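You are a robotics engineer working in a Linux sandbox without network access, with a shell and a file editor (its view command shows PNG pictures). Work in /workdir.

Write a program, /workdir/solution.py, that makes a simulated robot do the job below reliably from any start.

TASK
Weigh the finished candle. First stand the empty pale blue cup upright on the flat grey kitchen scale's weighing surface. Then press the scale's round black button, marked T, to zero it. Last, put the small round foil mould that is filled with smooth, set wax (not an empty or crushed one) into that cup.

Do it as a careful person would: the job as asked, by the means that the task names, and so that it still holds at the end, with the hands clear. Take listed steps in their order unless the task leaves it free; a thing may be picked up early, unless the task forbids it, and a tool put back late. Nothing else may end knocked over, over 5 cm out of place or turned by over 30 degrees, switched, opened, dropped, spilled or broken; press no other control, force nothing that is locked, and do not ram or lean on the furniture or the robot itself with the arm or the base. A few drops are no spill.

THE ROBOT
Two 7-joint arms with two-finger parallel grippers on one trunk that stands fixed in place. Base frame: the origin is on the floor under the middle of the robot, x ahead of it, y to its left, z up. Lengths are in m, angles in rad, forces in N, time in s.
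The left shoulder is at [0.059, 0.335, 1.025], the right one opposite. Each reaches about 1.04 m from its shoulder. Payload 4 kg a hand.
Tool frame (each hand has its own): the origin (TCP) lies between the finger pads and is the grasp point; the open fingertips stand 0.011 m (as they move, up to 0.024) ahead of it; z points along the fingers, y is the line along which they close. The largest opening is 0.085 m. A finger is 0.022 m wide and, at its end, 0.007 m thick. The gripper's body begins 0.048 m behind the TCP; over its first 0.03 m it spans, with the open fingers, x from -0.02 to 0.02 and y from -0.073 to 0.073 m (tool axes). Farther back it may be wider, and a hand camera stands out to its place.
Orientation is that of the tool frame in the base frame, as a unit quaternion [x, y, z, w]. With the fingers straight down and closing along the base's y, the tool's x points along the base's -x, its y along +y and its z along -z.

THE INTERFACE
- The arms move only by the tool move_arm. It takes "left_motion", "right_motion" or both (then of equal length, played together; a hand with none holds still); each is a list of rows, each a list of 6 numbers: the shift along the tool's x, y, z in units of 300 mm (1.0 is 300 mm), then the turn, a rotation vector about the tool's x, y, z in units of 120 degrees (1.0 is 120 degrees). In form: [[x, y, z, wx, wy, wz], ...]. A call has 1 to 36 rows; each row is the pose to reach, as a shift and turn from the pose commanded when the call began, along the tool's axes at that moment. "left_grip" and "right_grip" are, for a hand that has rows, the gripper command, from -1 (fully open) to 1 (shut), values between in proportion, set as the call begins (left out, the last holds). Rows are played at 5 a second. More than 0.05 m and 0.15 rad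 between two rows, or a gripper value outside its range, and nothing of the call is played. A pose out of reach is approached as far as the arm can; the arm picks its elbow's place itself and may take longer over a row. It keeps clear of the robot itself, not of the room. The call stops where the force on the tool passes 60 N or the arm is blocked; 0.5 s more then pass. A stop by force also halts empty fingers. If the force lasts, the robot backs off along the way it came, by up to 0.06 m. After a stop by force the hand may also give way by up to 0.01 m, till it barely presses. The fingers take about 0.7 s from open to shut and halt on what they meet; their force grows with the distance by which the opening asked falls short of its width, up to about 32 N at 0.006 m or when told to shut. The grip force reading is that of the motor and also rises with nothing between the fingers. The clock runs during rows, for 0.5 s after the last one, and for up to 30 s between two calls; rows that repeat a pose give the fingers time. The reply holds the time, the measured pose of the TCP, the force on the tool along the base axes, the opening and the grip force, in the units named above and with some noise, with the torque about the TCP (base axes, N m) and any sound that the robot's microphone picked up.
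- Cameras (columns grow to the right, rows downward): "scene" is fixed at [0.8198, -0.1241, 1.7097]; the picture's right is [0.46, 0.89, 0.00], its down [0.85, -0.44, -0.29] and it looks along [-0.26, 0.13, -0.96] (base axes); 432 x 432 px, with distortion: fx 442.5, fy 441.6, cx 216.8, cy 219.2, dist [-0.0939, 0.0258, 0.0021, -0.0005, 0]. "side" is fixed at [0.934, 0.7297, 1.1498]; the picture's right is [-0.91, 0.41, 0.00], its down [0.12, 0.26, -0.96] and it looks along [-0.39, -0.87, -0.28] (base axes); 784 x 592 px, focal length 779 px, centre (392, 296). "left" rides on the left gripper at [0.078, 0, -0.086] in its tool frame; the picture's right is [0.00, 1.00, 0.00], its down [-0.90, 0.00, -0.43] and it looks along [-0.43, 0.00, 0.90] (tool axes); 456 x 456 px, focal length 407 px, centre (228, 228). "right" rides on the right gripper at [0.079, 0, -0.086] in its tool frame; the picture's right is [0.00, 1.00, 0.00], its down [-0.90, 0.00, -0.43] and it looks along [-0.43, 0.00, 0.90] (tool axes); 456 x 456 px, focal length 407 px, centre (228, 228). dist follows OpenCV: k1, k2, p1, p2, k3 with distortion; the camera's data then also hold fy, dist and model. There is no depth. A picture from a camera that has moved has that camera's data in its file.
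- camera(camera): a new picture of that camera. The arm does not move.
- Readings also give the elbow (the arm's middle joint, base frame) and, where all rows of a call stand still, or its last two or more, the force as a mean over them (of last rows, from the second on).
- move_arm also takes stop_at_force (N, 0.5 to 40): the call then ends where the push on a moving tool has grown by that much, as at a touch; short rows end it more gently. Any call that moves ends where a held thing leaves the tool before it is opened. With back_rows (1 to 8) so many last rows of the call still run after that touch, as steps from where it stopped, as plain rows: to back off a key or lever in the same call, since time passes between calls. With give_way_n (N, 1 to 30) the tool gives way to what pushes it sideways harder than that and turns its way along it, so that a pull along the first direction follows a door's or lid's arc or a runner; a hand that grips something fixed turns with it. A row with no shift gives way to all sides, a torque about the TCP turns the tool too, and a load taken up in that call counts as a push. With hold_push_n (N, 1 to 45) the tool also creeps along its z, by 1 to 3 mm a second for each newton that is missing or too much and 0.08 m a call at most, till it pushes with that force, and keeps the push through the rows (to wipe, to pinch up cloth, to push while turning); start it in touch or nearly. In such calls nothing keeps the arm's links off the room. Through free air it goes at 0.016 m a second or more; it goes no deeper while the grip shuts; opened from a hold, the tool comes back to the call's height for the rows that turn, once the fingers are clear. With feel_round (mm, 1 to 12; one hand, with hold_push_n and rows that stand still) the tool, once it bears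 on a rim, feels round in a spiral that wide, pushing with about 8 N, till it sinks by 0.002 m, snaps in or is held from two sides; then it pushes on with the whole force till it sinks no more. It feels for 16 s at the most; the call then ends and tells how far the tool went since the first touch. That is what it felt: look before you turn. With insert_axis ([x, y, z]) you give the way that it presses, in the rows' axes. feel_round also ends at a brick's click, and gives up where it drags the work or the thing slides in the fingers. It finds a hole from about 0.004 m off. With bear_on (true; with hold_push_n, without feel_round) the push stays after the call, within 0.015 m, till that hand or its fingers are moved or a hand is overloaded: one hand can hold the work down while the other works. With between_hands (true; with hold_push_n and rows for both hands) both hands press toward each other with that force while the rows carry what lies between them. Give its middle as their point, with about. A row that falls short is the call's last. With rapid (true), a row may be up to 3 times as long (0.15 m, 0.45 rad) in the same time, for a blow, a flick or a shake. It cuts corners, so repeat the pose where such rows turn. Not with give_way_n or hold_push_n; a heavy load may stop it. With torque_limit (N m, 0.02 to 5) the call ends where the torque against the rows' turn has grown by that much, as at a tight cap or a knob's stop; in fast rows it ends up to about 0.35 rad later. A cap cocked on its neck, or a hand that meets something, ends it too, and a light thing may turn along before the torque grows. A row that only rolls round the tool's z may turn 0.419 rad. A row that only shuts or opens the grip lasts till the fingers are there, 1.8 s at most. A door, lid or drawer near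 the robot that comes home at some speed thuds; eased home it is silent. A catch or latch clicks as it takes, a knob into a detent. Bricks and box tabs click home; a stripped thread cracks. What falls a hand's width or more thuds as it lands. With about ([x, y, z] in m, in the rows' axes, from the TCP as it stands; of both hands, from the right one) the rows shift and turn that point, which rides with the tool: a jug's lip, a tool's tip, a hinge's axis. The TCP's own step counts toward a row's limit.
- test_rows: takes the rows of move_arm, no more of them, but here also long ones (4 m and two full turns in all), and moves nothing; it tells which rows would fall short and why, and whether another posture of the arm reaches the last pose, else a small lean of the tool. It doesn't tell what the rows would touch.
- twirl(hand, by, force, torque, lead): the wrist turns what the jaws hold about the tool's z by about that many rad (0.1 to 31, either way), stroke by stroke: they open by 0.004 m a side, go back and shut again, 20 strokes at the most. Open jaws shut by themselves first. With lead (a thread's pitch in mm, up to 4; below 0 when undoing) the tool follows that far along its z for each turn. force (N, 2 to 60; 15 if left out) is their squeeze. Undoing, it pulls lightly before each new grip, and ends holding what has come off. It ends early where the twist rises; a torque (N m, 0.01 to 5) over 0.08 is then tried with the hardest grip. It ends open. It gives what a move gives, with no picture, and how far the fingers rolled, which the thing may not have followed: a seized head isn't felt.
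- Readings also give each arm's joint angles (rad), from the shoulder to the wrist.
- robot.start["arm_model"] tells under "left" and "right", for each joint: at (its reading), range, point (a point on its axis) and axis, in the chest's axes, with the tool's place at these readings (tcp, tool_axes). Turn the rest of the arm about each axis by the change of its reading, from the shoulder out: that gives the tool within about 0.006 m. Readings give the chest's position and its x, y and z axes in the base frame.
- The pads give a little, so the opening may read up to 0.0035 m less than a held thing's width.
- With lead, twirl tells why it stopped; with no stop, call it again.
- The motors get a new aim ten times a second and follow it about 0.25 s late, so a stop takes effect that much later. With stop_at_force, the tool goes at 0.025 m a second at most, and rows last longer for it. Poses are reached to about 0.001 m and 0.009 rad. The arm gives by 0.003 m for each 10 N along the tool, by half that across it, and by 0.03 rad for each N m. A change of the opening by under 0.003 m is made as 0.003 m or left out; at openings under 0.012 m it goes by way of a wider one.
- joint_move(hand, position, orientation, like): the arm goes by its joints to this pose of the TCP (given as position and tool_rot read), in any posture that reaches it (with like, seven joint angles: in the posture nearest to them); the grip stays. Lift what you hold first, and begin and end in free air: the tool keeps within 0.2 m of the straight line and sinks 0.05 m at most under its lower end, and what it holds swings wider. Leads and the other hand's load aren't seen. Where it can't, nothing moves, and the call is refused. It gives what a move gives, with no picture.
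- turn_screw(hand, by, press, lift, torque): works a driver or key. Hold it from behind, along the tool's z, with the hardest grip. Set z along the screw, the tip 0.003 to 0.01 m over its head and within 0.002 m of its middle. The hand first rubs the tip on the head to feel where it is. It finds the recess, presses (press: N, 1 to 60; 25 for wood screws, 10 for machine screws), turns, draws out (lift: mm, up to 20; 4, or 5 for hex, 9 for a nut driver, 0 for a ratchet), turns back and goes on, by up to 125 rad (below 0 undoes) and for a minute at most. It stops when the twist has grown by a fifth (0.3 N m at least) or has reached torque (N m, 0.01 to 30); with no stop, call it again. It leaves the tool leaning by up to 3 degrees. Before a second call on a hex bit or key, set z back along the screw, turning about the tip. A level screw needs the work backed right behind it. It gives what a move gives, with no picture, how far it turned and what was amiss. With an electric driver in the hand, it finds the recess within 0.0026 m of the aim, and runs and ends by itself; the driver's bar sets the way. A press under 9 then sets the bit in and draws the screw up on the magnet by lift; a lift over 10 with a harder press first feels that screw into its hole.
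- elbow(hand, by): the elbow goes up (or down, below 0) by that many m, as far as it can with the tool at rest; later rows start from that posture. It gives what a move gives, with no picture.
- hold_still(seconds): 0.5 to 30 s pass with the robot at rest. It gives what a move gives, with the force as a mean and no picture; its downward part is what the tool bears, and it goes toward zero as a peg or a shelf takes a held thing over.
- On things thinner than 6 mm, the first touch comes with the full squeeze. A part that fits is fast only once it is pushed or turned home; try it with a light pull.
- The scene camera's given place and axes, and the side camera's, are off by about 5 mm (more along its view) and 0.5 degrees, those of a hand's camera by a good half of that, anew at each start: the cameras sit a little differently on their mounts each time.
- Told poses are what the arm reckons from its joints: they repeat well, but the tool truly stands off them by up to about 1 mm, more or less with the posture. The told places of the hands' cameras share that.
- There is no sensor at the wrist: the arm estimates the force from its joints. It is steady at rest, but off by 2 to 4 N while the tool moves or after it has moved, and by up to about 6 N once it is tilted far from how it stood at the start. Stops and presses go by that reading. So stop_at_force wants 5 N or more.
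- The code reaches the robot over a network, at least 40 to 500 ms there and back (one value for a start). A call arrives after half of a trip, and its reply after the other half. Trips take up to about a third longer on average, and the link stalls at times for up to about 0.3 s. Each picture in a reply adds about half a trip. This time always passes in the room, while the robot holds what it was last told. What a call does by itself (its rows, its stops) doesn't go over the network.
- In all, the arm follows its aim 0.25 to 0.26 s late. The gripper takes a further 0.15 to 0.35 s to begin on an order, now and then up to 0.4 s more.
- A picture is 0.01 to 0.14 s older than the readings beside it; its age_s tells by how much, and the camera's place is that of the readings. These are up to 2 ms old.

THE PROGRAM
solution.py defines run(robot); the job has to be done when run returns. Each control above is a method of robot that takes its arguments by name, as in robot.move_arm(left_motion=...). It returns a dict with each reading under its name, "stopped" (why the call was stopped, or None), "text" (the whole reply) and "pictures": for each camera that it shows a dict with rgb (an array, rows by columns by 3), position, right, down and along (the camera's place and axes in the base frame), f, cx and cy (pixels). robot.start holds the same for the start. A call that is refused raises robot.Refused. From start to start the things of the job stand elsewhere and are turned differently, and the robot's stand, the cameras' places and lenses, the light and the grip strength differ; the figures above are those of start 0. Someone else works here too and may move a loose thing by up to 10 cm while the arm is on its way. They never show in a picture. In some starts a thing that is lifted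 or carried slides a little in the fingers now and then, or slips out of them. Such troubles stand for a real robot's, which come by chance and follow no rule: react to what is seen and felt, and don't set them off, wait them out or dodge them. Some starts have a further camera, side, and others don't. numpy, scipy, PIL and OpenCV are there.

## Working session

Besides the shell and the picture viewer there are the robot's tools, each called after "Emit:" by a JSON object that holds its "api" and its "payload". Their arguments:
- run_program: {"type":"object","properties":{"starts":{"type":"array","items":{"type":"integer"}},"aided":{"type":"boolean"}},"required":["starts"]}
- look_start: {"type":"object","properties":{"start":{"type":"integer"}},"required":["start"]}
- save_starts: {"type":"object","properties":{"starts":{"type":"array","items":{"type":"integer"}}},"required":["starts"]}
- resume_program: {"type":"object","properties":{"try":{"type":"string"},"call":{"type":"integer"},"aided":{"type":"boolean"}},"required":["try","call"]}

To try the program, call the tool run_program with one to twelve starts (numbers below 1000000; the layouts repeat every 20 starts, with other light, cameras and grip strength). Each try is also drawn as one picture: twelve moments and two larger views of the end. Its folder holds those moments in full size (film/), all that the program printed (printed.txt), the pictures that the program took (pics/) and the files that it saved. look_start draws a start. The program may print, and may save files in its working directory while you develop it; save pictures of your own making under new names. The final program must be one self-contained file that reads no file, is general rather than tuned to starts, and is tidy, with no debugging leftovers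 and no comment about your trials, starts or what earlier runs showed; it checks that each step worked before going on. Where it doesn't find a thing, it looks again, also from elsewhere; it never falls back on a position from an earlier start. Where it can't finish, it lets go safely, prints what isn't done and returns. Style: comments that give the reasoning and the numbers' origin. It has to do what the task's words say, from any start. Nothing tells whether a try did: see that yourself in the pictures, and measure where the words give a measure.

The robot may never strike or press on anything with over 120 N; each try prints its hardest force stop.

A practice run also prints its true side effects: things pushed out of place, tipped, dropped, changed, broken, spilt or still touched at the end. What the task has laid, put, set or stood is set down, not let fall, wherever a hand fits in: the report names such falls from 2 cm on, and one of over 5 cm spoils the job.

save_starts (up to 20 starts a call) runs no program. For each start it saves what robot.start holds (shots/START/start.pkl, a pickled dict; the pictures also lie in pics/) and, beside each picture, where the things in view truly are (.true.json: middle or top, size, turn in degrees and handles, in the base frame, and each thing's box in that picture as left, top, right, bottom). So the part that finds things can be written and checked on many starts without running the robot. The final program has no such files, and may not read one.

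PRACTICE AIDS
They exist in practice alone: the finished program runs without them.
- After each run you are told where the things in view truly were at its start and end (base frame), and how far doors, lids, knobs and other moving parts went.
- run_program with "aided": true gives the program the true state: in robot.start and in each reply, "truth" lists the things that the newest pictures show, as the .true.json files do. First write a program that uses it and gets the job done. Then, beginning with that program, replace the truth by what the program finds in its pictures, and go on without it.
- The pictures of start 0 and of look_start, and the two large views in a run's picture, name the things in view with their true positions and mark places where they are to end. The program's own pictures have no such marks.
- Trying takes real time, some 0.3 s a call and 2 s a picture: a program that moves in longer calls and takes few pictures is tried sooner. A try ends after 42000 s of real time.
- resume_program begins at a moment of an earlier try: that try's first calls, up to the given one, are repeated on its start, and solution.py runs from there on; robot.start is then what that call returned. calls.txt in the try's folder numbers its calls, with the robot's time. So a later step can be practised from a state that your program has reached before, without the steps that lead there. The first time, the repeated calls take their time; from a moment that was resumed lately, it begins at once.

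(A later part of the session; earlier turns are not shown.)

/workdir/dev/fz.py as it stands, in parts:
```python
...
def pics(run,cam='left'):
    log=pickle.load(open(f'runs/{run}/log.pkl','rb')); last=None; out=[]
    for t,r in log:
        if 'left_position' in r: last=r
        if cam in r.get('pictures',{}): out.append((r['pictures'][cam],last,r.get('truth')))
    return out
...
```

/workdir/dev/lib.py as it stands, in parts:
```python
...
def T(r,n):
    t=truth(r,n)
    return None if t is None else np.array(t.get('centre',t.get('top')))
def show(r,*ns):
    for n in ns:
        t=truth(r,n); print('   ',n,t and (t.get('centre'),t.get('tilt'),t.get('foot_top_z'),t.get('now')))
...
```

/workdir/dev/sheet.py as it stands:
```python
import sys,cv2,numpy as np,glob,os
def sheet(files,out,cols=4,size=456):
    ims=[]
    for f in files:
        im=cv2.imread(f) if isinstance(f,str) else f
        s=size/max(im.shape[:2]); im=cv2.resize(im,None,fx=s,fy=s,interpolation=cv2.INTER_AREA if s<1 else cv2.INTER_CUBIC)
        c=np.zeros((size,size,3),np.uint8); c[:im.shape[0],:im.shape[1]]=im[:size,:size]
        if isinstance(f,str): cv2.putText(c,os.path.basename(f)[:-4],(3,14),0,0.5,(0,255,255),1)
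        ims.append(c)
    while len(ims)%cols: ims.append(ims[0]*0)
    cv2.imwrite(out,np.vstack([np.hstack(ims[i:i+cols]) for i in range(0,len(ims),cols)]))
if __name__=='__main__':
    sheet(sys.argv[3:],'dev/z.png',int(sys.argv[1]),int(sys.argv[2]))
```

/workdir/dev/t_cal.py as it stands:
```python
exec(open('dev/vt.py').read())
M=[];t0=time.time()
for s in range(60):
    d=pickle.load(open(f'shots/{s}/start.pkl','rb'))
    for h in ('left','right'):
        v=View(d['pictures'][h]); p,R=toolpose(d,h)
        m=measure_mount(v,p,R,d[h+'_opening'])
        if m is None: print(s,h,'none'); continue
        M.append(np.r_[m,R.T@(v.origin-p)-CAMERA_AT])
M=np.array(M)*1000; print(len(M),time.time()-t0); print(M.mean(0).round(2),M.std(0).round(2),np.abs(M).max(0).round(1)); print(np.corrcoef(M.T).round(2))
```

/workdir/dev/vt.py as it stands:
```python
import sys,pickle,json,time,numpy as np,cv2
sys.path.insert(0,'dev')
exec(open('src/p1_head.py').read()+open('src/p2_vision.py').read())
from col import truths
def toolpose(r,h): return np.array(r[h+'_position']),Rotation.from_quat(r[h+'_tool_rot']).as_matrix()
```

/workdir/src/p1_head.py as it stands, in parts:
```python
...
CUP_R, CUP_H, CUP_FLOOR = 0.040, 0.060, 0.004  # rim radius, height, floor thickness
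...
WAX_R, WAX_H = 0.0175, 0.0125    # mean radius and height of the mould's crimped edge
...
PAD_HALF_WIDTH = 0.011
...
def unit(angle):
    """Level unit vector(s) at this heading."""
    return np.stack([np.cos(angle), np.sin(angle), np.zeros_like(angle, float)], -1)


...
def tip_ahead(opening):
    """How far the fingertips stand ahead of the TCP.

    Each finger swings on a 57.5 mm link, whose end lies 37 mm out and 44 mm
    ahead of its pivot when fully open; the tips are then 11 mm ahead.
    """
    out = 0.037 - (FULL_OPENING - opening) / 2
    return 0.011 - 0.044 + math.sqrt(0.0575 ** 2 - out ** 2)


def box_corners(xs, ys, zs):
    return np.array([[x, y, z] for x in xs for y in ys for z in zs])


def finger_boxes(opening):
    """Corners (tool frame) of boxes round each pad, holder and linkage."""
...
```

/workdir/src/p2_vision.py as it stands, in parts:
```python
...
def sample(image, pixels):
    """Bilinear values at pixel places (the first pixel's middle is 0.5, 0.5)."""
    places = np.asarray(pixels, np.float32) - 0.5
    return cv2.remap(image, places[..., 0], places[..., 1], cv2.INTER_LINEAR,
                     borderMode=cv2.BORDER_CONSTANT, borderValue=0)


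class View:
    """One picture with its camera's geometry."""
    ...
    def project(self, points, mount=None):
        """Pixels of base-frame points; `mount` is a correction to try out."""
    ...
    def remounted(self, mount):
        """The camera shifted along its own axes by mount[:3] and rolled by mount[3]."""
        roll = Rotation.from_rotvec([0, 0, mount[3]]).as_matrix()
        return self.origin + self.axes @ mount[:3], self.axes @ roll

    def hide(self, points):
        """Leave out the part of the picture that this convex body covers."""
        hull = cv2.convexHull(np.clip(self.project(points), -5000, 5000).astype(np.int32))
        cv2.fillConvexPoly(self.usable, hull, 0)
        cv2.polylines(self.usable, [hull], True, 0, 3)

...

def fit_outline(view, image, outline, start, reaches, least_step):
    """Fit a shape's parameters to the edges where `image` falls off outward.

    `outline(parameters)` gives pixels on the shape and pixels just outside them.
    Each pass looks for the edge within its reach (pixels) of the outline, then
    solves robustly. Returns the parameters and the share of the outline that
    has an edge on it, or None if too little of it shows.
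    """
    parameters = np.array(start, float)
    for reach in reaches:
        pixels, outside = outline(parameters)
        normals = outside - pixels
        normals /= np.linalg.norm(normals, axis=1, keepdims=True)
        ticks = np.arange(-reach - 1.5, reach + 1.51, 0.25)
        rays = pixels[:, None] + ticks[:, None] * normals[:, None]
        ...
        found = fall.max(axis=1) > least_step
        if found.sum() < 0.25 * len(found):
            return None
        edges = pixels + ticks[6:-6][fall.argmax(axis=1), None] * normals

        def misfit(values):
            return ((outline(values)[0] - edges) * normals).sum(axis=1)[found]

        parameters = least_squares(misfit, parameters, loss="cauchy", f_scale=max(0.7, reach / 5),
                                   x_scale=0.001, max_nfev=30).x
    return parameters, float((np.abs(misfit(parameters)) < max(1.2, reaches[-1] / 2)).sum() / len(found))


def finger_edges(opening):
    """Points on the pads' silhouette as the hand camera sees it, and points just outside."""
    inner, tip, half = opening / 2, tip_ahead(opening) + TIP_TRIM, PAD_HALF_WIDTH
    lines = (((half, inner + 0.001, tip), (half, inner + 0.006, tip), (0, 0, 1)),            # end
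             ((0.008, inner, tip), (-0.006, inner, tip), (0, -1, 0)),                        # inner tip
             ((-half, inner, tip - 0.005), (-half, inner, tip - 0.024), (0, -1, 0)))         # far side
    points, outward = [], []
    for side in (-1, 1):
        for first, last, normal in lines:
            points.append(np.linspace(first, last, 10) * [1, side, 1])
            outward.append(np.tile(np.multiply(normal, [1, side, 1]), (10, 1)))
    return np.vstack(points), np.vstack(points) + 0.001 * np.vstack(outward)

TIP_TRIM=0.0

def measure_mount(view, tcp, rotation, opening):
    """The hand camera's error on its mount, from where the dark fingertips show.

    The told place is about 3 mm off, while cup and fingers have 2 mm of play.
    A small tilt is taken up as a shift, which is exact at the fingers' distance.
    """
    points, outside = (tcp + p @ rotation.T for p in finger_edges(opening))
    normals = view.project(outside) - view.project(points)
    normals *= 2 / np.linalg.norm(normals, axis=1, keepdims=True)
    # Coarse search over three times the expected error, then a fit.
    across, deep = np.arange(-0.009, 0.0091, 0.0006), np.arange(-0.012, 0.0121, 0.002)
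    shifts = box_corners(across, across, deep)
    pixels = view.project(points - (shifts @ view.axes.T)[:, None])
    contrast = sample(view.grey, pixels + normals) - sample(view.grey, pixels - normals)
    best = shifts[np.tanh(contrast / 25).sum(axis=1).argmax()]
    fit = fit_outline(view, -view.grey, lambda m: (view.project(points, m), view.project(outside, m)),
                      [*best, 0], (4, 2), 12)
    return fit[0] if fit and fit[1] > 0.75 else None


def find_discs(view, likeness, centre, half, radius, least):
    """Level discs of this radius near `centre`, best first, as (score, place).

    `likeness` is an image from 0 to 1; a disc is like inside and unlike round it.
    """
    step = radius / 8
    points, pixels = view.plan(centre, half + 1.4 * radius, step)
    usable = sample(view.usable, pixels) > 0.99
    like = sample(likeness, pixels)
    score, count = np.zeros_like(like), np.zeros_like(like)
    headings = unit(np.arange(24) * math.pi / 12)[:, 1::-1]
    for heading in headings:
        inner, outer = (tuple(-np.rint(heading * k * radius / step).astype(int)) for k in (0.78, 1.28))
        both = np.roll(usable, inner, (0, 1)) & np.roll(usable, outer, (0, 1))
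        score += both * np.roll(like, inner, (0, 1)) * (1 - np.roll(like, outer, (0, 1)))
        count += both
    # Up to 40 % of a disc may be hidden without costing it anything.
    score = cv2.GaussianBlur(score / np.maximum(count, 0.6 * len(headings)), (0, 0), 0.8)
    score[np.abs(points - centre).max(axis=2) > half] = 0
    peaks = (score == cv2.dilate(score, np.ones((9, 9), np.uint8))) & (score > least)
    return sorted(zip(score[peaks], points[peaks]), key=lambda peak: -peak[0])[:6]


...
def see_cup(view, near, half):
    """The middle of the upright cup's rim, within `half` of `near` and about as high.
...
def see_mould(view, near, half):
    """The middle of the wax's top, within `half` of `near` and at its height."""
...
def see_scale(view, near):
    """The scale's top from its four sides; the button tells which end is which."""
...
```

View /workdir/dev/z.png

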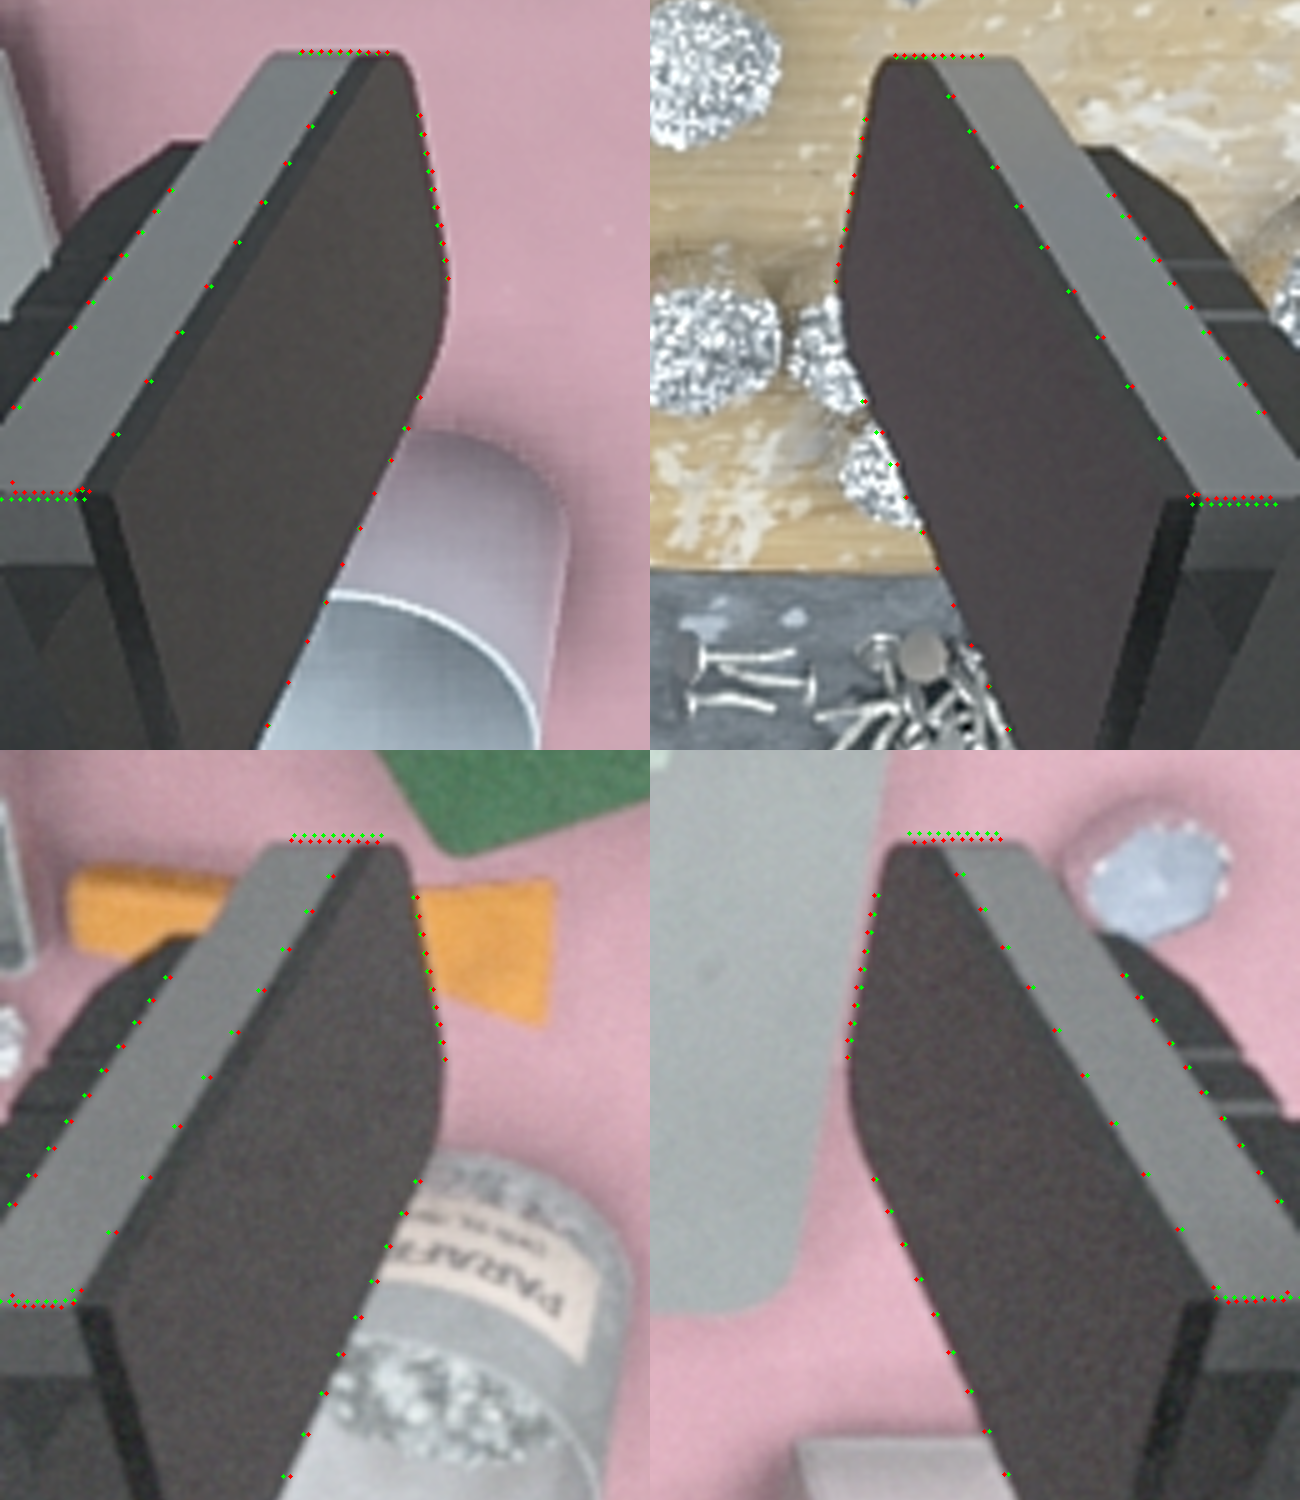

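```bash
cd /workdir; python - <<'EOF'
import re
s=open('src/p2_vision.py').read()
a=s.index('def finger_edges'); b=s.index('def find_discs')
new='''def finger_edges(opening):
    """Points on the pads' dark edges as the hand camera sees them, and points just outside."""
    tip, near, far = tip_ahead(opening), PAD_HALF_WIDTH, -0.0092  # the rubber is narrower
    face, seam, back = opening / 2 - 0.0004, opening / 2 + 0.002, opening / 2 + 0.0071
    lines = (((near, face + 0.001, tip - 0.0006), (near, face + 0.006, tip - 0.0006), (0, 0, 1)),
             ((0.006, face, tip), (-0.006, face, tip), (0, -1, 0)),
             ((far, face, tip - 0.007), (far, face, tip - 0.030), (0, -1, 0)),
             # The pad's light grey side, against the rubber and against the holder.
             ((near, seam, tip - 0.005), (near, seam, tip - 0.033), (0, 1, 0)),
             ((near, back, tip - 0.014), (near, back, tip - 0.028), (0, -1, 0)))
    points, outward = [], []
    for side in (-1, 1):
        for first, last, normal in lines:
            points.append(np.linspace(first, last, 10) * [1, side, 1])
            outward.append(np.tile(np.multiply(normal, [1, side, 1]), (10, 1)))
    return np.vstack(points), np.vstack(points) + 0.001 * np.vstack(outward)


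def measure_mount(view, tcp, rotation, opening):
    """The hand camera's error on its mount, from where the open fingers show.

    The told place is about 3 mm off, while cup and fingers have 2 mm of play.
    """
    points, outside = (tcp + p @ rotation.T for p in finger_edges(opening))
    normals = view.project(outside) - view.project(points)
    normals *= 2 / np.linalg.norm(normals, axis=1, keepdims=True)
    # A coarse search over four times the expected shift, then a fit.
    across, deep = np.arange(-0.0102, 0.0103, 0.0006), np.arange(-0.015, 0.0151, 0.0015)
    shifts = box_corners(across, across, deep)
    pixels = view.project(points[::2] - (shifts @ view.axes.T)[:, None])
    contrast = sample(view.grey, pixels + normals[::2]) - sample(view.grey, pixels - normals[::2])
    best = shifts[np.tanh(contrast / 25).sum(axis=1).argmax()]
    fit = fit_outline(view, -view.grey, lambda m: (view.project(points, m), view.project(outside, m)),
                      [*best, 0, 0, 0], (4, 2.5), 12, spread=[0.01] * 3 + [0.005] * 3)
    return fit[0] if fit and fit[1] > 0.75 else None


'''
s=s[:a]+new+s[b:]
s=s.replace('''        """The camera shifted along its own axes by mount[:3] and rolled by mount[3]."""
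        roll = Rotation.from_rotvec([0, 0, mount[3]]).as_matrix()
        return self.origin + self.axes @ mount[:3], self.axes @ roll''','''        """The camera shifted by mount[:3] and turned by mount[3:], along its own axes."""
        return self.origin + self.axes @ mount[:3], self.axes @ Rotation.from_rotvec(mount[3:]).as_matrix()''')
s=s.replace('def fit_outline(view, image, outline, start, reaches, least_step):','def fit_outline(view, image, outline, start, reaches, least_step, spread=np.inf):')
s=s.replace('''    solves robustly. Returns the parameters and the share of the outline that
    has an edge on it, or None if too little of it shows.''','''    solves robustly; `spread` is how far from zero the parameters are likely to
    be. Returns the parameters and the share of the outline that has an edge on
    it, or None if too little of it shows.''')
s=s.replace('''        parameters = least_squares(misfit, parameters, loss="cauchy", f_scale=max(0.7, reach / 5),
                                   x_scale=0.001, max_nfev=30).x''','''        parameters = least_squares(lambda v: np.append(misfit(v), 0.5 * v / spread), parameters,
                                   loss="cauchy", f_scale=max(0.7, reach / 5), x_scale=0.001,
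                                   max_nfev=30).x''')
open('src/p2_vision.py','w').write(s)
s=open('src/p1_head.py').read()
s=s.replace('''ahead of its pivot when fully open; the tips are then 11 mm ahead.''','''ahead of its pivot when fully open; the tips are then 10 mm ahead.''').replace('return 0.011 - 0.044','return 0.010 - 0.044')
open('src/p1_head.py','w').write(s)
EOF
python dev/t_cal.py
```

```text
0 right none
12 right none
16 left none
16 right none
17 left none
17 right none
25 left none
32 right none
35 right none
44 left none
49 right none
50 right none
52 left none
107 12.9268958568573
[ 0.42 -1.38  0.42 -9.04 -0.69 -0.01 -1.08 -0.15 -1.18] [1.83 2.28 3.32 9.19 3.09 3.09 0.88 0.36 0.72] [ 5.   5.8  8.9 26.9  8.4 11.9  2.3  0.8  2.2]
[[ 1.   -0.05  0.03  0.08 -0.14  0.13 -0.1  -0.06 -0.15]
 [-0.05  1.   -0.28  0.04 -0.13  0.1   0.57  0.55  0.57]
 [ 0.03 -0.28  1.   -0.36  0.09  0.   -0.17 -0.13 -0.17]
 [ 0.08  0.04 -0.36  1.   -0.06 -0.01 -0.05 -0.05 -0.05]
 [-0.14 -0.13  0.09 -0.06  1.    0.02  0.04  0.02  0.05]
 [ 0.13  0.1   0.   -0.01  0.02  1.    0.19  0.21  0.18]
 [-0.1   0.57 -0.17 -0.05  0.04  0.19  1.    0.89  0.97]
 [-0.06  0.55 -0.13 -0.05  0.02  0.21  0.89  1.    0.89]
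 [-0.15  0.57 -0.17 -0.05  0.05  0.18  0.97  0.89  1.  ]]
```

```bash
cd /workdir; cat > dev/t_c5.py <<'EOF'
exec(open('dev/vt.py').read())
from fz import pics
np.set_printoptions(linewidth=200,suppress=True,precision=2)
for run in ('002_start0','004_start4','005_start6'):
    print(run)
    for pic,last,tr in pics(run):
        p,R=toolpose(last,'left'); v=View(pic)
        m=measure_mount(v,p,R,last['left_opening']) if last['left_opening']>0.08 else None
        print(1000*R.T@(v.origin-p),1000*(R.T@v.axes[:,2]),last['left_opening'],pic.get('age_s'),None if m is None else m*1000)
EOF
sed -i 's/tip - 0.0006/tip - 0.001/g' src/p2_vision.py; python dev/t_cal.py; python dev/t_c5.py
```

```text
0 right none
119 12.627873420715332
[ 0.5  -1.15  0.6  -8.74 -0.93 -0.03 -1.07 -0.14 -1.16] [1.91 2.26 3.63 8.69 3.35 3.04 0.88 0.36 0.73] [ 5.1  6.5  9.2 36.8 10.1  8.4  2.3  0.9  2.2]
[[ 1.   -0.05  0.04  0.04 -0.25  0.21 -0.11 -0.1  -0.16]
 [-0.05  1.   -0.25  0.07 -0.13  0.12  0.59  0.54  0.57]
 [ 0.04 -0.25  1.   -0.43  0.08 -0.12 -0.16 -0.13 -0.14]
 [ 0.04  0.07 -0.43  1.   -0.11  0.16 -0.   -0.   -0.02]
 [-0.25 -0.13  0.08 -0.11  1.   -0.18 -0.09 -0.09 -0.07]
 [ 0.21  0.12 -0.12  0.16 -0.18  1.    0.18  0.16  0.16]
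 [-0.11  0.59 -0.16 -0.   -0.09  0.18  1.    0.89  0.97]
 [-0.1   0.54 -0.13 -0.   -0.09  0.16  0.89  1.    0.89]
 [-0.16  0.57 -0.14 -0.02 -0.07  0.16  0.97  0.89  1.  ]]
002_start0
[ 77.03  -0.75 -87.35] [-429.69    1.81  902.96] 0.0851 0.073 [  1.68   1.31  -1.11 -15.22  -5.8   -1.1 ]
[ 77.38  -0.22 -87.35] [-431.41   -1.28  902.15] 0.0851 0.09 None
[ 77.66  -0.05 -87.54] [-428.27    0.56  903.59] 0.0851 0.081 [ 1.13  3.37 -1.23 -2.15 -5.66 -1.48]
[ 76.93  -0.33 -87.28] [-431.07    2.25  902.33] 0.0851 0.078 [  0.96   1.83  -1.06 -10.36  -3.84  -0.81]
[ 76.45  -0.48 -86.83] [-430.71    1.69  902.5 ] 0.0851 0.085 [ 0.98  2.41 -2.2  -0.3  -2.38  0.47]
[ 77.82   1.16 -88.57] [-427.28    3.78  904.08] 0.0851 0.095 [-0.92  2.84  0.07 -6.98 -2.8  -3.56]
[ 76.83  -0.21 -87.44] [-430.56   -0.26  902.56] 0.0851 0.086 [ 0.47  1.89 -1.5  -4.6   1.18 -1.62]
004_start4
[ 76.28  -0.5  -87.95] [-430.51    0.5   902.54] 0.0852 0.028 [  2.9   -1.5   -2.1  -13.56  -3.5    2.23]
[ 75.74  -0.59 -88.03] [-428.66   -0.01  903.47] 0.0852 0.019 [  2.77  -1.93  -1.96 -16.77  -1.5    2.94]
[ 76.23  -0.44 -87.69] [-432.37   -2.07  901.71] 0.0852 0.046 [ 2.91 -0.96 -2.   -8.42 -2.8   3.42]
[ 75.75  -0.1  -87.91] [-430.49    0.21  902.67] 0.0852 0.037 [  1.79  -2.13  -2.04 -13.89   0.91   0.28]
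[ 75.48  -0.37 -87.61] [-431.36   -1.34  902.2 ] 0.0852 0.028 [  3.04  -2.48  -2.04 -16.97  -5.16   2.09]
[ 75.96  -0.29 -87.84] [-431.4    -1.44  902.19] 0.0763 0.025 None
[ 75.89  -0.73 -87.55] [-430.78   -1.36  902.45] 0.0763 0.025 None
[ 76.22  -0.02 -87.83] [-430.01   -0.98  902.84] 0.0763 0.03 None
[ 76.32  -0.34 -88.52] [-433.8    -0.59  901.11] 0.0763 0.022 None
[ 75.85  -0.72 -87.91] [-430.19   -0.52  902.75] 0.0852 0.033 [  2.85  -2.1   -1.81 -18.02  -0.86   3.18]
[ 75.99  -0.07 -88.21] [-430.47   -0.29  902.65] 0.0852 0.018 [  2.09  -1.9   -1.64 -16.12  -0.22   2.88]
[ 77.04  -0.19 -88.94] [-429.55   -0.79  903.07] 0.0852 0.025 [  2.86  -0.85  -0.82 -12.73  -3.97   1.94]
[ 75.94  -0.15 -87.17] [-430.83    0.21  902.4 ] 0.0852 0.021 [ 2.27 -0.54 -3.13 -4.92 -1.72  1.95]
[ 75.74   0.61 -87.16] [-431.53   -1.81  902.09] 0.0 0.023 None
[ 75.75  -0.34 -87.92] [-430.85   -1.29  902.43] 0.0852 0.025 [ 2.75 -1.25 -3.01 -6.07 -2.29  1.82]
[ 76.18  -0.84 -87.96] [-432.7     0.99  901.56] 0.0852 0.038 None
[ 76.    -0.13 -87.69] [-431.54   -1.15  902.08] 0.0852 0.047 [  2.26  -1.87  -2.42 -16.26  -0.56   3.6 ]
[ 76.24  -0.82 -87.99] [-430.88    0.91  902.5 ] 0.0852 0.017 [  2.75  -1.89  -2.23 -16.6   -0.74   2.4 ]
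[ 76.05  -0.51 -88.19] [-431.61   -0.02  902.13] 0.06 0.019 None
[ 76.13  -0.51 -88.38] [-431.63   -0.12  902.12] 0.0384 0.033 None
[ 76.08  -0.44 -87.91] [-429.59   -0.79  903.02] 0.0384 0.017 None
[ 76.29  -0.43 -88.1 ] [-431.16    1.41  902.37] 0.0384 0.024 None
[ 76.22  -0.37 -87.68] [-431.58   -0.48  902.17] 0.0384 0.03 None
[ 75.8   -0.36 -87.85] [-432.03   -0.65  901.87] 0.0384 0.038 None
[ 75.86  -0.54 -87.72] [-432.04    1.06  901.86] 0.0388 0.017 None
[ 75.86  -0.54 -87.72] [-432.21    1.15  901.79] 0.0384 0.035 None
[ 75.98  -0.48 -87.67] [-432.56    0.13  901.64] 0.0384 0.023 None
[ 75.9   -0.26 -87.87] [-430.76   -0.99  902.47] 0.0852 0.049 [ 2.28 -0.98 -2.18 -8.17  0.18  4.71]
005_start6
[ 75.8  -0.5 -87.7] [-430.5    0.1  902.6] 0.0853 0.082 [ -0.87  -1.33   5.36 -18.55   3.01   0.56]
[ 75.18  -0.41 -87.58] [-431.11    1.74  902.27] 0.0853 0.078 [-1.26 -0.91  4.8  -8.7   3.57  2.17]
[ 75.85  -0.88 -87.97] [-429.97    1.31  902.88] 0.0853 0.103 None
[ 76.03  -0.43 -87.82] [-430.39   -0.18  902.64] 0.078 0.087 None
[ 76.13  -0.77 -87.7 ] [-430.66   -0.11  902.49] 0.078 0.106 None
[ 75.87   0.11 -87.75] [-430.05    1.42  902.78] 0.078 0.089 None
[ 76.    -0.44 -87.37] [-431.31    0.84  902.22] 0.078 0.091 None
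[ 76.3   -0.37 -87.52] [-431.64    0.82  902.05] 0.0848 0.088 None
[ 76.14  -0.48 -87.85] [-430.23   -0.69  902.68] 0.0848 0.081 [ -1.13  -0.85   6.12 -18.86   5.95   0.78]
[ 76.09  -0.49 -87.45] [-430.95    0.47  902.4 ] 0.0848 0.081 [-0.72  0.25  5.5  -8.65  1.68  1.95]
[ 76.2   -0.64 -87.67] [-431.41    0.75  902.17] 0.0848 0.106 None
[ 76.02  -0.63 -87.79] [-430.78    1.04  902.53] 0.0 0.086 None
[ 75.99  -0.24 -87.83] [-429.47   -0.7   902.98] 0.0853 0.081 None
[ 75.97  -0.78 -88.01] [-430.63    0.97  902.52] 0.0853 0.078 [ -0.71  -1.35   5.64 -18.48   3.18   1.57]
[ 75.93  -0.53 -88.09] [-429.3     1.21  903.2 ] 0.0604 0.098 None
[ 76.4   -0.67 -87.98] [-430.54    0.59  902.59] 0.0384 0.1 None
[ 75.81  -0.45 -87.27] [-430.15    0.58  902.76] 0.0384 0.084 None
[ 76.27  -0.55 -87.67] [-430.98    1.68  902.38] 0.0364 0.098 None
[ 75.94  -0.38 -87.88] [-432.17   -0.98  901.89] 0.0364 0.094 None
[ 76.21  -0.33 -87.63] [-431.73    0.12  902.09] 0.0364 0.094 None
[ 76.14  -0.46 -87.77] [-430.8     0.95  902.48] 0.0423 0.104 None
[ 76.17  -0.38 -87.66] [-430.65    0.62  902.51] 0.03 0.108 None
[ 76.01  -0.24 -87.82] [-430.82   -1.05  902.51] 0.03 0.092 None
[ 75.98  -0.6  -87.87] [-430.31    0.1   902.64] 0.0853 0.093 [ -0.56  -0.46   5.26 -10.33   1.47   3.04]
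```

```bash
cd /workdir; python - <<'EOF'
s=open('src/p2_vision.py').read()
s=s.replace('''        """The camera shifted by mount[:3] and turned by mount[3:], along its own axes."""
        return self.origin + self.axes @ mount[:3], self.axes @ Rotation.from_rotvec(mount[3:]).as_matrix()''','''        """The camera shifted along its own axes by mount[:3] and rolled by mount[3]."""
        roll = Rotation.from_rotvec([0, 0, mount[3]]).as_matrix()
        return self.origin + self.axes @ mount[:3], self.axes @ roll''')
s=s.replace('def fit_outline(view, image, outline, start, reaches, least_step, spread=np.inf):','def fit_outline(view, image, outline, start, reaches, least_step):')
s=s.replace('''    solves robustly; `spread` is how far from zero the parameters are likely to
    be. Returns the parameters and the share of the outline that has an edge on
    it, or None if too little of it shows.''','''    solves robustly. Returns the parameters and the share of the outline that
    has an edge on it, or None if too little of it shows.''')
s=s.replace('''        parameters = least_squares(lambda v: np.append(misfit(v), 0.5 * v / spread), parameters,
                                   loss="cauchy", f_scale=max(0.7, reach / 5), x_scale=0.001,
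                                   max_nfev=30).x''','''        parameters = least_squares(misfit, parameters, loss="cauchy", f_scale=max(0.7, reach / 5),
                                   x_scale=0.001, max_nfev=30).x''')
s=s.replace('''[*best, 0, 0, 0], (4, 2.5), 12, spread=[0.01] * 3 + [0.005] * 3)''','''[*best, 0], (4, 3.5), 12)''')
s=s.replace('''    The told place is about 3 mm off, while cup and fingers have 2 mm of play.
''','''    The told place is about 3 mm off, while cup and fingers have 2 mm of play.
    A small tilt is taken up as a shift, which is exact at the fingers' distance.
''')
open('src/p2_vision.py','w').write(s)
EOF
cat > dev/t_cal.py <<'EOF'
exec(open('dev/vt.py').read())
np.set_printoptions(linewidth=200,suppress=True,precision=2)
for h in ('left','right'):
    M=[];t0=time.time()
    for s in range(60):
        d=pickle.load(open(f'shots/{s}/start.pkl','rb'))
        v=View(d['pictures'][h]); p,R=toolpose(d,h)
        m=measure_mount(v,p,R,d[h+'_opening'])
        if m is None: print(s,h,'none'); continue
        M.append(np.r_[m,R.T@(v.origin-p),R.T@(v.remounted(m)[0]-p)])
    M=np.array(M)*1000; print(h,len(M),time.time()-t0); print(M.mean(0),M.std(0),sep='\n')
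EOF
python dev/t_cal.py
cat > dev/t_c5.py <<'EOF'
exec(open('dev/vt.py').read())
from fz import pics
np.set_printoptions(linewidth=200,suppress=True,precision=2)
def tr_(tr,n):
    if tr is None: return None
    if isinstance(tr,dict): tr=tr['things']
    for t in tr:
        if t['name']==n and 'box' in t or t['name']==n: return t
for run in ('002_start0','003_start4','004_start4','005_start4','005_start6'):
    print(run); off=None
    for i,(pic,last,tr) in enumerate(pics(run)):
        v=View(pic); w=last['left_opening']
        if off is None:
            p,R=toolpose(last,'left'); off=(v.axes.T@(p-v.origin),v.axes.T@R); m0=measure_mount(v,p,R,w)
        p,R=v.origin+v.axes@off[0],v.axes@off[1]
        m=measure_mount(v,p,R,w) if w>0.083 else None
        v.origin,v.axes=v.remounted(m0)
        for b in finger_boxes(w): v.hide(p+b@R.T)
        out=f'{i} w{w:.3f} m{None if m is None else m*1000} '
        t=tr_(tr,'weighing cup')
        if t:
            c=np.array(t['centre'])+[0,0,0.03]; e=see_cup(v,c+[0.005,-0.007,0.004],0.03)
            out+=f'| cup d{np.linalg.norm(c-v.origin):.2f} {None if e is None else 1000*(e-c)} '
        t=tr_(tr,'wax-filled foil mould')
        if t:
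            c=np.array(t['centre'])+[0,0,WAX_H-0.007]; e=see_mould(v,c+[0.005,-0.007,0],0.03)
            out+=f'| mould d{np.linalg.norm(c-v.origin):.2f} {None if e is None else 1000*(e-c)} '
        t=tr_(tr,'kitchen scale pan')
        if t:
            c=np.array(t['top'])-[0.018,0,0]; e=see_scale(v,c+[0.01,0.01,0.01])
            out+=f'| scale d{np.linalg.norm(c-v.origin):.2f} {None if e is None else (1000*(e.centre-c),round(e.yaw,3))} '
        print(out)
EOF
python dev/t_c5.py
```

```text
left 60 6.678041219711304
[  0.64  -1.47   0.81  -0.62  76.08  -0.47 -87.86  77.06   0.17 -86.5 ]
[1.74 2.08 3.73 2.85 0.2  0.16 0.17 2.38 1.75 3.51]
right 60 6.668463706970215
[  0.09   1.18  -0.13   0.25  77.84   0.19 -86.42  76.83   0.28 -87.04]
[1.92 2.11 3.37 2.82 0.31 0.13 0.23 2.41 1.92 3.12]
002_start0
0 w0.085 m[ 0.92  3.01 -1.69 -2.58] | cup d0.54 [-8.22  5.28  6.39] | mould d0.49 [1.1  1.74 0.  ] | scale d0.60 None 
1 w0.085 mNone | cup d0.44 None | mould d0.41 None | scale d0.53 None 
2 w0.085 m[ 0.97  3.   -1.59 -2.16] | cup d0.33 None | mould d0.34 [ 0.92 -0.47  0.  ] | scale d0.44 None 
3 w0.085 m[ 0.97  2.99 -1.58 -1.72] | cup d0.21 None | mould d0.22 [-0.35 -0.34  0.  ] | scale d0.35 None 
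4 w0.085 m[ 0.97  2.98 -1.6  -1.9 ] | cup d0.17 None | mould d0.16 [-2.94 -1.38  0.  ] | scale d0.32 None 
5 w0.085 m[ 0.95  2.98 -1.62 -2.41] | cup d0.27 [ 0.46 -1.73  2.01] | mould d0.36 [1.26 0.14 0.  ] | scale d0.35 None 
6 w0.085 m[ 0.94  3.01 -1.56 -2.43] | cup d0.17 [ 0.62 -0.14  1.15] | mould d0.28 None | scale d0.27 None 
003_start4
0 w0.085 m[ 2.45  0.03 -2.67  1.44] | cup d0.47 [-4.95  0.74  1.57] | mould d0.56 [-2.96  0.12  0.  ] | scale d0.65 None 
1 w0.085 mNone | cup d0.15 [ 0.05 -0.21 -0.94] | mould d0.20 None | scale d0.27 None 
2 w0.000 mNone | cup d0.10 None | mould d0.14 None | scale d0.23 None 
3 w0.000 mNone | cup d0.10 None | mould d0.14 None | scale d0.23 None 
4 w0.000 mNone | cup d0.15 [-0.21 -0.04 -0.36] | mould d0.20 None | scale d0.27 None 
5 w0.038 mNone | cup d0.11 None | mould d0.15 None | scale d0.24 None 
6 w0.038 mNone | cup d0.11 None | mould d0.15 None | scale d0.24 None 
7 w0.038 mNone | cup d0.11 None | mould d0.20 None | scale d0.27 None 
8 w0.043 mNone | cup d0.11 None | mould d0.17 None | scale d0.25 None 
9 w0.043 mNone | cup d0.11 None | mould d0.17 None | scale d0.25 None 
10 w0.043 mNone | cup d0.11 None | mould d0.25 [0.4  0.26 0.  ] | scale d0.31 None 
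11 w0.043 mNone | cup d0.11 None | mould d0.21 [0.05 0.54 0.  ] | scale d0.28 None 
12 w0.043 mNone | cup d0.11 None | mould d0.21 [0.48 0.56 0.  ] | scale d0.28 None 
13 w0.043 mNone | cup d0.11 None | mould d0.30 [ 0.65 -0.25  0.  ] | scale d0.35 None 
14 w0.043 mNone | cup d0.11 None | mould d0.27 [0.13 0.23 0.  ] | scale d0.32 None 
15 w0.043 mNone | cup d0.11 None | mould d0.27 [0.16 0.13 0.  ] | scale d0.32 None 
004_start4
0 w0.085 m[ 2.45  0.03 -2.67  1.44] | cup d0.47 [-4.95  0.74  1.57] | mould d0.56 [-2.96  0.12  0.  ] | scale d0.65 None 
1 w0.085 m[ 2.42 -0.01 -2.53  1.19] | cup d0.36 None | mould d0.42 None | scale d0.35 (array([ 0.25, -1.2 , -2.45]), np.float64(6.285)) 
2 w0.085 m[ 2.34 -0.01 -2.41 -0.24] | cup d0.29 [ 0.21 -0.59  0.02] | mould d0.36 [ 0.82 -0.47  0.  ] | scale d0.44 None 
3 w0.085 m[ 2.32  0.02 -2.09 -0.56] | cup d0.17 [ 1.31  5.25 -0.75] | mould d0.23 [0.42 0.02 0.  ] | scale d0.32 None 
4 w0.085 m[ 2.3   0.08 -1.94 -0.02] | cup d0.11 [ 0.15 -0.68 -0.91] | mould d0.21 None | scale d0.24 None 
5 w0.076 mNone | cup d0.11 [ 0.1  -0.75 -0.69] | mould d0.21 None | scale d0.24 None 
6 w0.076 mNone | cup d0.15 [ 0.38 -0.65 -0.78] | mould d0.23 None | scale d0.26 None 
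7 w0.076 mNone | cup d0.29 None | mould d0.37 None | scale d0.19 None 
8 w0.076 mNone | cup d0.29 None | mould d0.36 None | scale d0.17 None 
9 w0.085 m[ 2.46  0.01 -2.45  1.7 ] | cup d0.29 None | mould d0.36 None | scale d0.17 None 
10 w0.085 m[ 2.45  0.02 -2.52  1.47] | cup d0.30 None | mould d0.37 None | scale d0.22 None 
11 w0.085 m[ 2.46 -0.01 -2.61  1.46] | cup d0.33 [ 0.25 -1.71  0.57] | mould d0.42 None | scale d0.35 (array([ 0.17, -1.15, -1.89]), np.float64(6.284)) 
12 w0.085 m[ 2.41  0.   -2.63  0.78] | cup d0.31 None | mould d0.43 None | scale d0.23 None 
13 w0.000 mNone | cup d0.29 None | mould d0.41 None | scale d0.18 None 
14 w0.085 m[ 2.41  0.03 -2.97  0.95] | cup d0.30 None | mould d0.43 None | scale d0.23 None 
15 w0.085 mNone | cup d0.32 None | mould d0.44 None | scale d0.29 None 
16 w0.085 m[ 2.42  0.02 -2.93  1.13] | cup d0.29 [ 1.14 -0.34  1.13] | mould d0.29 [ 0.91 -0.59  0.  ] | scale d0.41 None 
17 w0.085 m[ 2.43  0.02 -2.93  1.4 ] | cup d0.22 None | mould d0.18 [-0.35 -0.13  0.  ] | scale d0.33 None 
18 w0.060 mNone | cup d0.20 None | mould d0.13 [-0.28  0.4   0.  ] | scale d0.30 None 
19 w0.038 mNone | cup d0.20 None | mould d0.13 [-0.79  0.7   0.  ] | scale d0.30 None 
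20 w0.038 mNone | cup d0.21 None | mould d0.13 [-0.92  0.19  0.  ] | scale d0.32 None 
21 w0.038 mNone | cup d0.15 [ 0.13 -0.76 -0.26] | mould d0.13 None | scale d0.28 None 
22 w0.038 mNone | cup d0.13 [ 0.16 -0.73 -0.68] | mould d0.13 None | scale d0.25 None 
23 w0.038 mNone | cup d0.11 [-0.55 -0.44 -0.87] | mould d0.13 None | scale d0.23 None 
24 w0.039 mNone | cup d0.11 [ 0.16 -0.74 -0.81] | mould d0.13 None | scale d0.23 None 
25 w0.038 mNone | cup d0.11 [ 0.18 -0.71 -0.82] | mould d0.13 None | scale d0.23 None 
26 w0.038 mNone | cup d0.18 [ 0.25 -0.86 -0.53] | mould d0.13 None | scale d0.30 None 
27 w0.085 m[ 2.42  0.01 -2.56  1.  ] | cup d0.32 [ 0.23 -1.68  0.32] | mould d0.36 None | scale d0.35 (array([-0.06, -1.01, -2.64]), np.float64(6.284)) 
005_start4
0 w0.085 m[ 2.45  0.03 -2.67  1.44] | cup d0.47 [-4.95  0.74  1.57] | mould d0.56 [-2.96  0.12  0.  ] | scale d0.65 None 
1 w0.085 m[ 2.38 -0.   -2.61  0.94] | cup d0.17 None | mould d0.22 [0.48 0.09 0.  ] | scale d0.30 None 
2 w0.085 m[ 2.46  0.05 -2.31  1.32] | cup d0.15 [ 0.43 -0.02 -0.53] | mould d0.21 None | scale d0.37 None 
3 w0.085 mNone | cup d0.11 [ 0.21 -0.21 -0.87] | mould d0.17 None | scale d0.34 None 
4 w0.077 mNone | cup d0.11 [ 0.34 -0.87 -0.69] | mould d0.17 None | scale d0.34 None 
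5 w0.077 mNone | cup d0.14 [-0.29 -0.72 -0.5 ] | mould d0.20 [ 0.5  -0.16  0.  ] | scale d0.36 None 
6 w0.077 mNone | cup d0.40 None | mould d0.37 None | scale d0.19 None 
7 w0.077 mNone | cup d0.39 None | mould d0.35 None | scale d0.17 None 
8 w0.085 m[ 2.45  0.05 -2.07  1.5 ] | cup d0.39 None | mould d0.35 None | scale d0.17 None 
9 w0.085 m[ 2.41  0.01 -2.46  1.19] | cup d0.40 None | mould d0.37 None | scale d0.22 None 
10 w0.085 m[ 2.4   0.01 -2.57  0.62] | cup d0.41 None | mould d0.42 None | scale d0.35 (array([ 0.36, -0.65, -2.61]), np.float64(6.285)) 
11 w0.085 mNone | cup d0.44 None | mould d0.44 None | scale d0.27 None 
12 w0.000 mNone | cup d0.42 None | mould d0.40 None | scale d0.17 None 
13 w0.085 m[ 2.18  0.01 -1.89 -2.17] | cup d0.44 None | mould d0.44 None | scale d0.26 None 
14 w0.085 m[ 2.41  0.04 -2.11  1.15] | cup d0.17 None | mould d0.17 [-0.43  0.05  0.  ] | scale d0.32 None 
15 w0.060 mNone | cup d0.16 None | mould d0.13 [-0.82 -0.15  0.  ] | scale d0.30 None 
16 w0.038 mNone | cup d0.16 None | mould d0.13 [-0.41 -0.45  0.  ] | scale d0.30 None 
17 w0.038 mNone | cup d0.18 None | mould d0.13 [-1.09  0.62  0.  ] | scale d0.32 None 
18 w0.038 mNone | cup d0.15 [ 0.06 -0.9  -0.22] | mould d0.13 None | scale d0.38 None 
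19 w0.038 mNone | cup d0.13 [-0.53 -0.36 -0.42] | mould d0.13 None | scale d0.36 None 
20 w0.038 mNone | cup d0.11 [-0.46 -0.12 -0.74] | mould d0.13 None | scale d0.35 None 
21 w0.042 mNone | cup d0.11 [ 0.25 -0.87 -0.82] | mould d0.15 None | scale d0.35 None 
22 w0.029 mNone | cup d0.11 [ 0.16 -0.77 -0.8 ] | mould d0.15 None | scale d0.35 None 
23 w0.029 mNone | cup d0.18 [ 0.09 -0.76 -0.47] | mould d0.22 None | scale d0.40 None 
24 w0.085 m[ 2.42  0.01 -2.58  1.07] | cup d0.40 None | mould d0.44 None | scale d0.35 (array([ 0.29, -1.27, -2.1 ]), np.float64(6.284)) 
005_start6
0 w0.085 m[-0.51  0.61  4.65  0.96] | cup d0.51 [-7.56 -0.07  3.28] | mould d0.66 [-5.11 -1.17  0.  ] | scale d0.66 None 
1 w0.085 m[-0.5   0.58  4.71  1.08] | cup d0.14 [ 0.42 -0.64 -0.08] | mould d0.21 None | scale d0.28 None 
2 w0.085 mNone | cup d0.10 [ 1.04 -0.41  0.26] | mould d0.17 None | scale d0.26 None 
3 w0.078 mNone | cup d0.10 [ 0.47 -0.54 -0.32] | mould d0.17 None | scale d0.26 None 
4 w0.078 mNone | cup d0.10 [ 0.8  -0.26 -1.05] | mould d0.20 None | scale d0.28 None 
5 w0.078 mNone | cup d0.10 [ 0.08 -0.29 -0.66] | mould d0.28 None | scale d0.18 None 
6 w0.078 mNone | cup d0.10 None | mould d0.27 None | scale d0.16 None 
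7 w0.085 mNone | cup d0.10 None | mould d0.26 None | scale d0.16 None 
8 w0.085 m[-0.5   0.58  4.98  1.3 ] | cup d0.15 [ 0.9  -0.07  0.16] | mould d0.30 None | scale d0.21 None 
9 w0.085 m[-0.49  0.59  5.    0.99] | cup d0.29 [ 1.52 -0.3   1.32] | mould d0.40 None | scale d0.34 (array([ 2.42, -1.17, -0.24]), np.float64(6.283)) 
10 w0.085 mNone | cup d0.20 None | mould d0.39 None | scale d0.25 None 
11 w0.000 mNone | cup d0.12 None | mould d0.33 None | scale d0.16 None 
12 w0.085 mNone | cup d0.20 None | mould d0.39 None | scale d0.25 None 
13 w0.085 m[-0.48  0.62  4.66  1.21] | cup d0.23 None | mould d0.16 [ 0.45 -0.82  0.  ] | scale d0.27 None 
14 w0.060 mNone | cup d0.22 None | mould d0.13 [-0.03 -0.88  0.  ] | scale d0.25 None 
15 w0.038 mNone | cup d0.22 None | mould d0.13 [ 0.18 -0.01  0.  ] | scale d0.25 None 
16 w0.038 mNone | cup d0.23 None | mould d0.12 [-0.63 -0.59  0.  ] | scale d0.27 None 
17 w0.036 mNone | cup d0.14 [ 0.66 -0.53  0.03] | mould d0.30 None | scale d0.21 None 
18 w0.036 mNone | cup d0.12 [ 0.32 -0.23  0.18] | mould d0.28 None | scale d0.18 None 
19 w0.036 mNone | cup d0.10 [ 0.47 -0.54 -0.57] | mould d0.27 None | scale d0.17 None 
20 w0.042 mNone | cup d0.11 [ 1.08 -0.71 -0.68] | mould d0.27 None | scale d0.17 None 
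21 w0.030 mNone | cup d0.11 [ 1.02 -0.78 -0.65] | mould d0.27 None | scale d0.17 None 
22 w0.030 mNone | cup d0.17 [ 1.37 -0.52  0.14] | mould d0.32 None | scale d0.23 None 
23 w0.085 m[-0.49  0.59  4.68  0.8 ] | cup d0.29 [ 1.9  -0.48  1.84] | mould d0.40 None | scale d0.34 (array([ 2.45, -0.99,  0.19]), np.float64(6.284)) 
```

```bash
cd /workdir; cat > dev/t_v.py <<'EOF'
exec(open('dev/vt.py').read())
from fz import pics
from sheet import sheet
def tr_(tr,n):
    if isinstance(tr,dict): tr=tr['things']
    for t in tr:
        if t['name']==n: return t
ims=[]
for a in sys.argv[1:]:
    run,i=a.split(':'); pic,last,tr=pics(run)[int(i)]
    v=View(pic); im=np.ascontiguousarray(pic['rgb'][:,:,::-1])
    for n,dz,r in (('weighing cup',0.03,CUP_R),('wax-filled foil mould',0.0055,WAX_R)):
        t=tr_(tr,n)
        if t:
            for u in v.project(np.array(t['centre'])+[0,0,dz]+r*unit(np.arange(12)*np.pi/6)): cv2.circle(im,tuple(np.clip(u,-999,999).astype(int).tolist()),1,(0,0,255),-1)
    cv2.putText(im,a,(3,14),0,0.5,(0,255,255),1); ims.append(im)
sheet(ims,'dev/z.png',4,456)
EOF
python dev/t_v.py 002_start0:1 002_start0:2 002_start0:3 002_start0:4 005_start6:6 005_start6:7 005_start6:10 005_start6:9 004_start4:1 004_start4:17 005_start4:1 005_start6:23
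```

```text
(no output)
```

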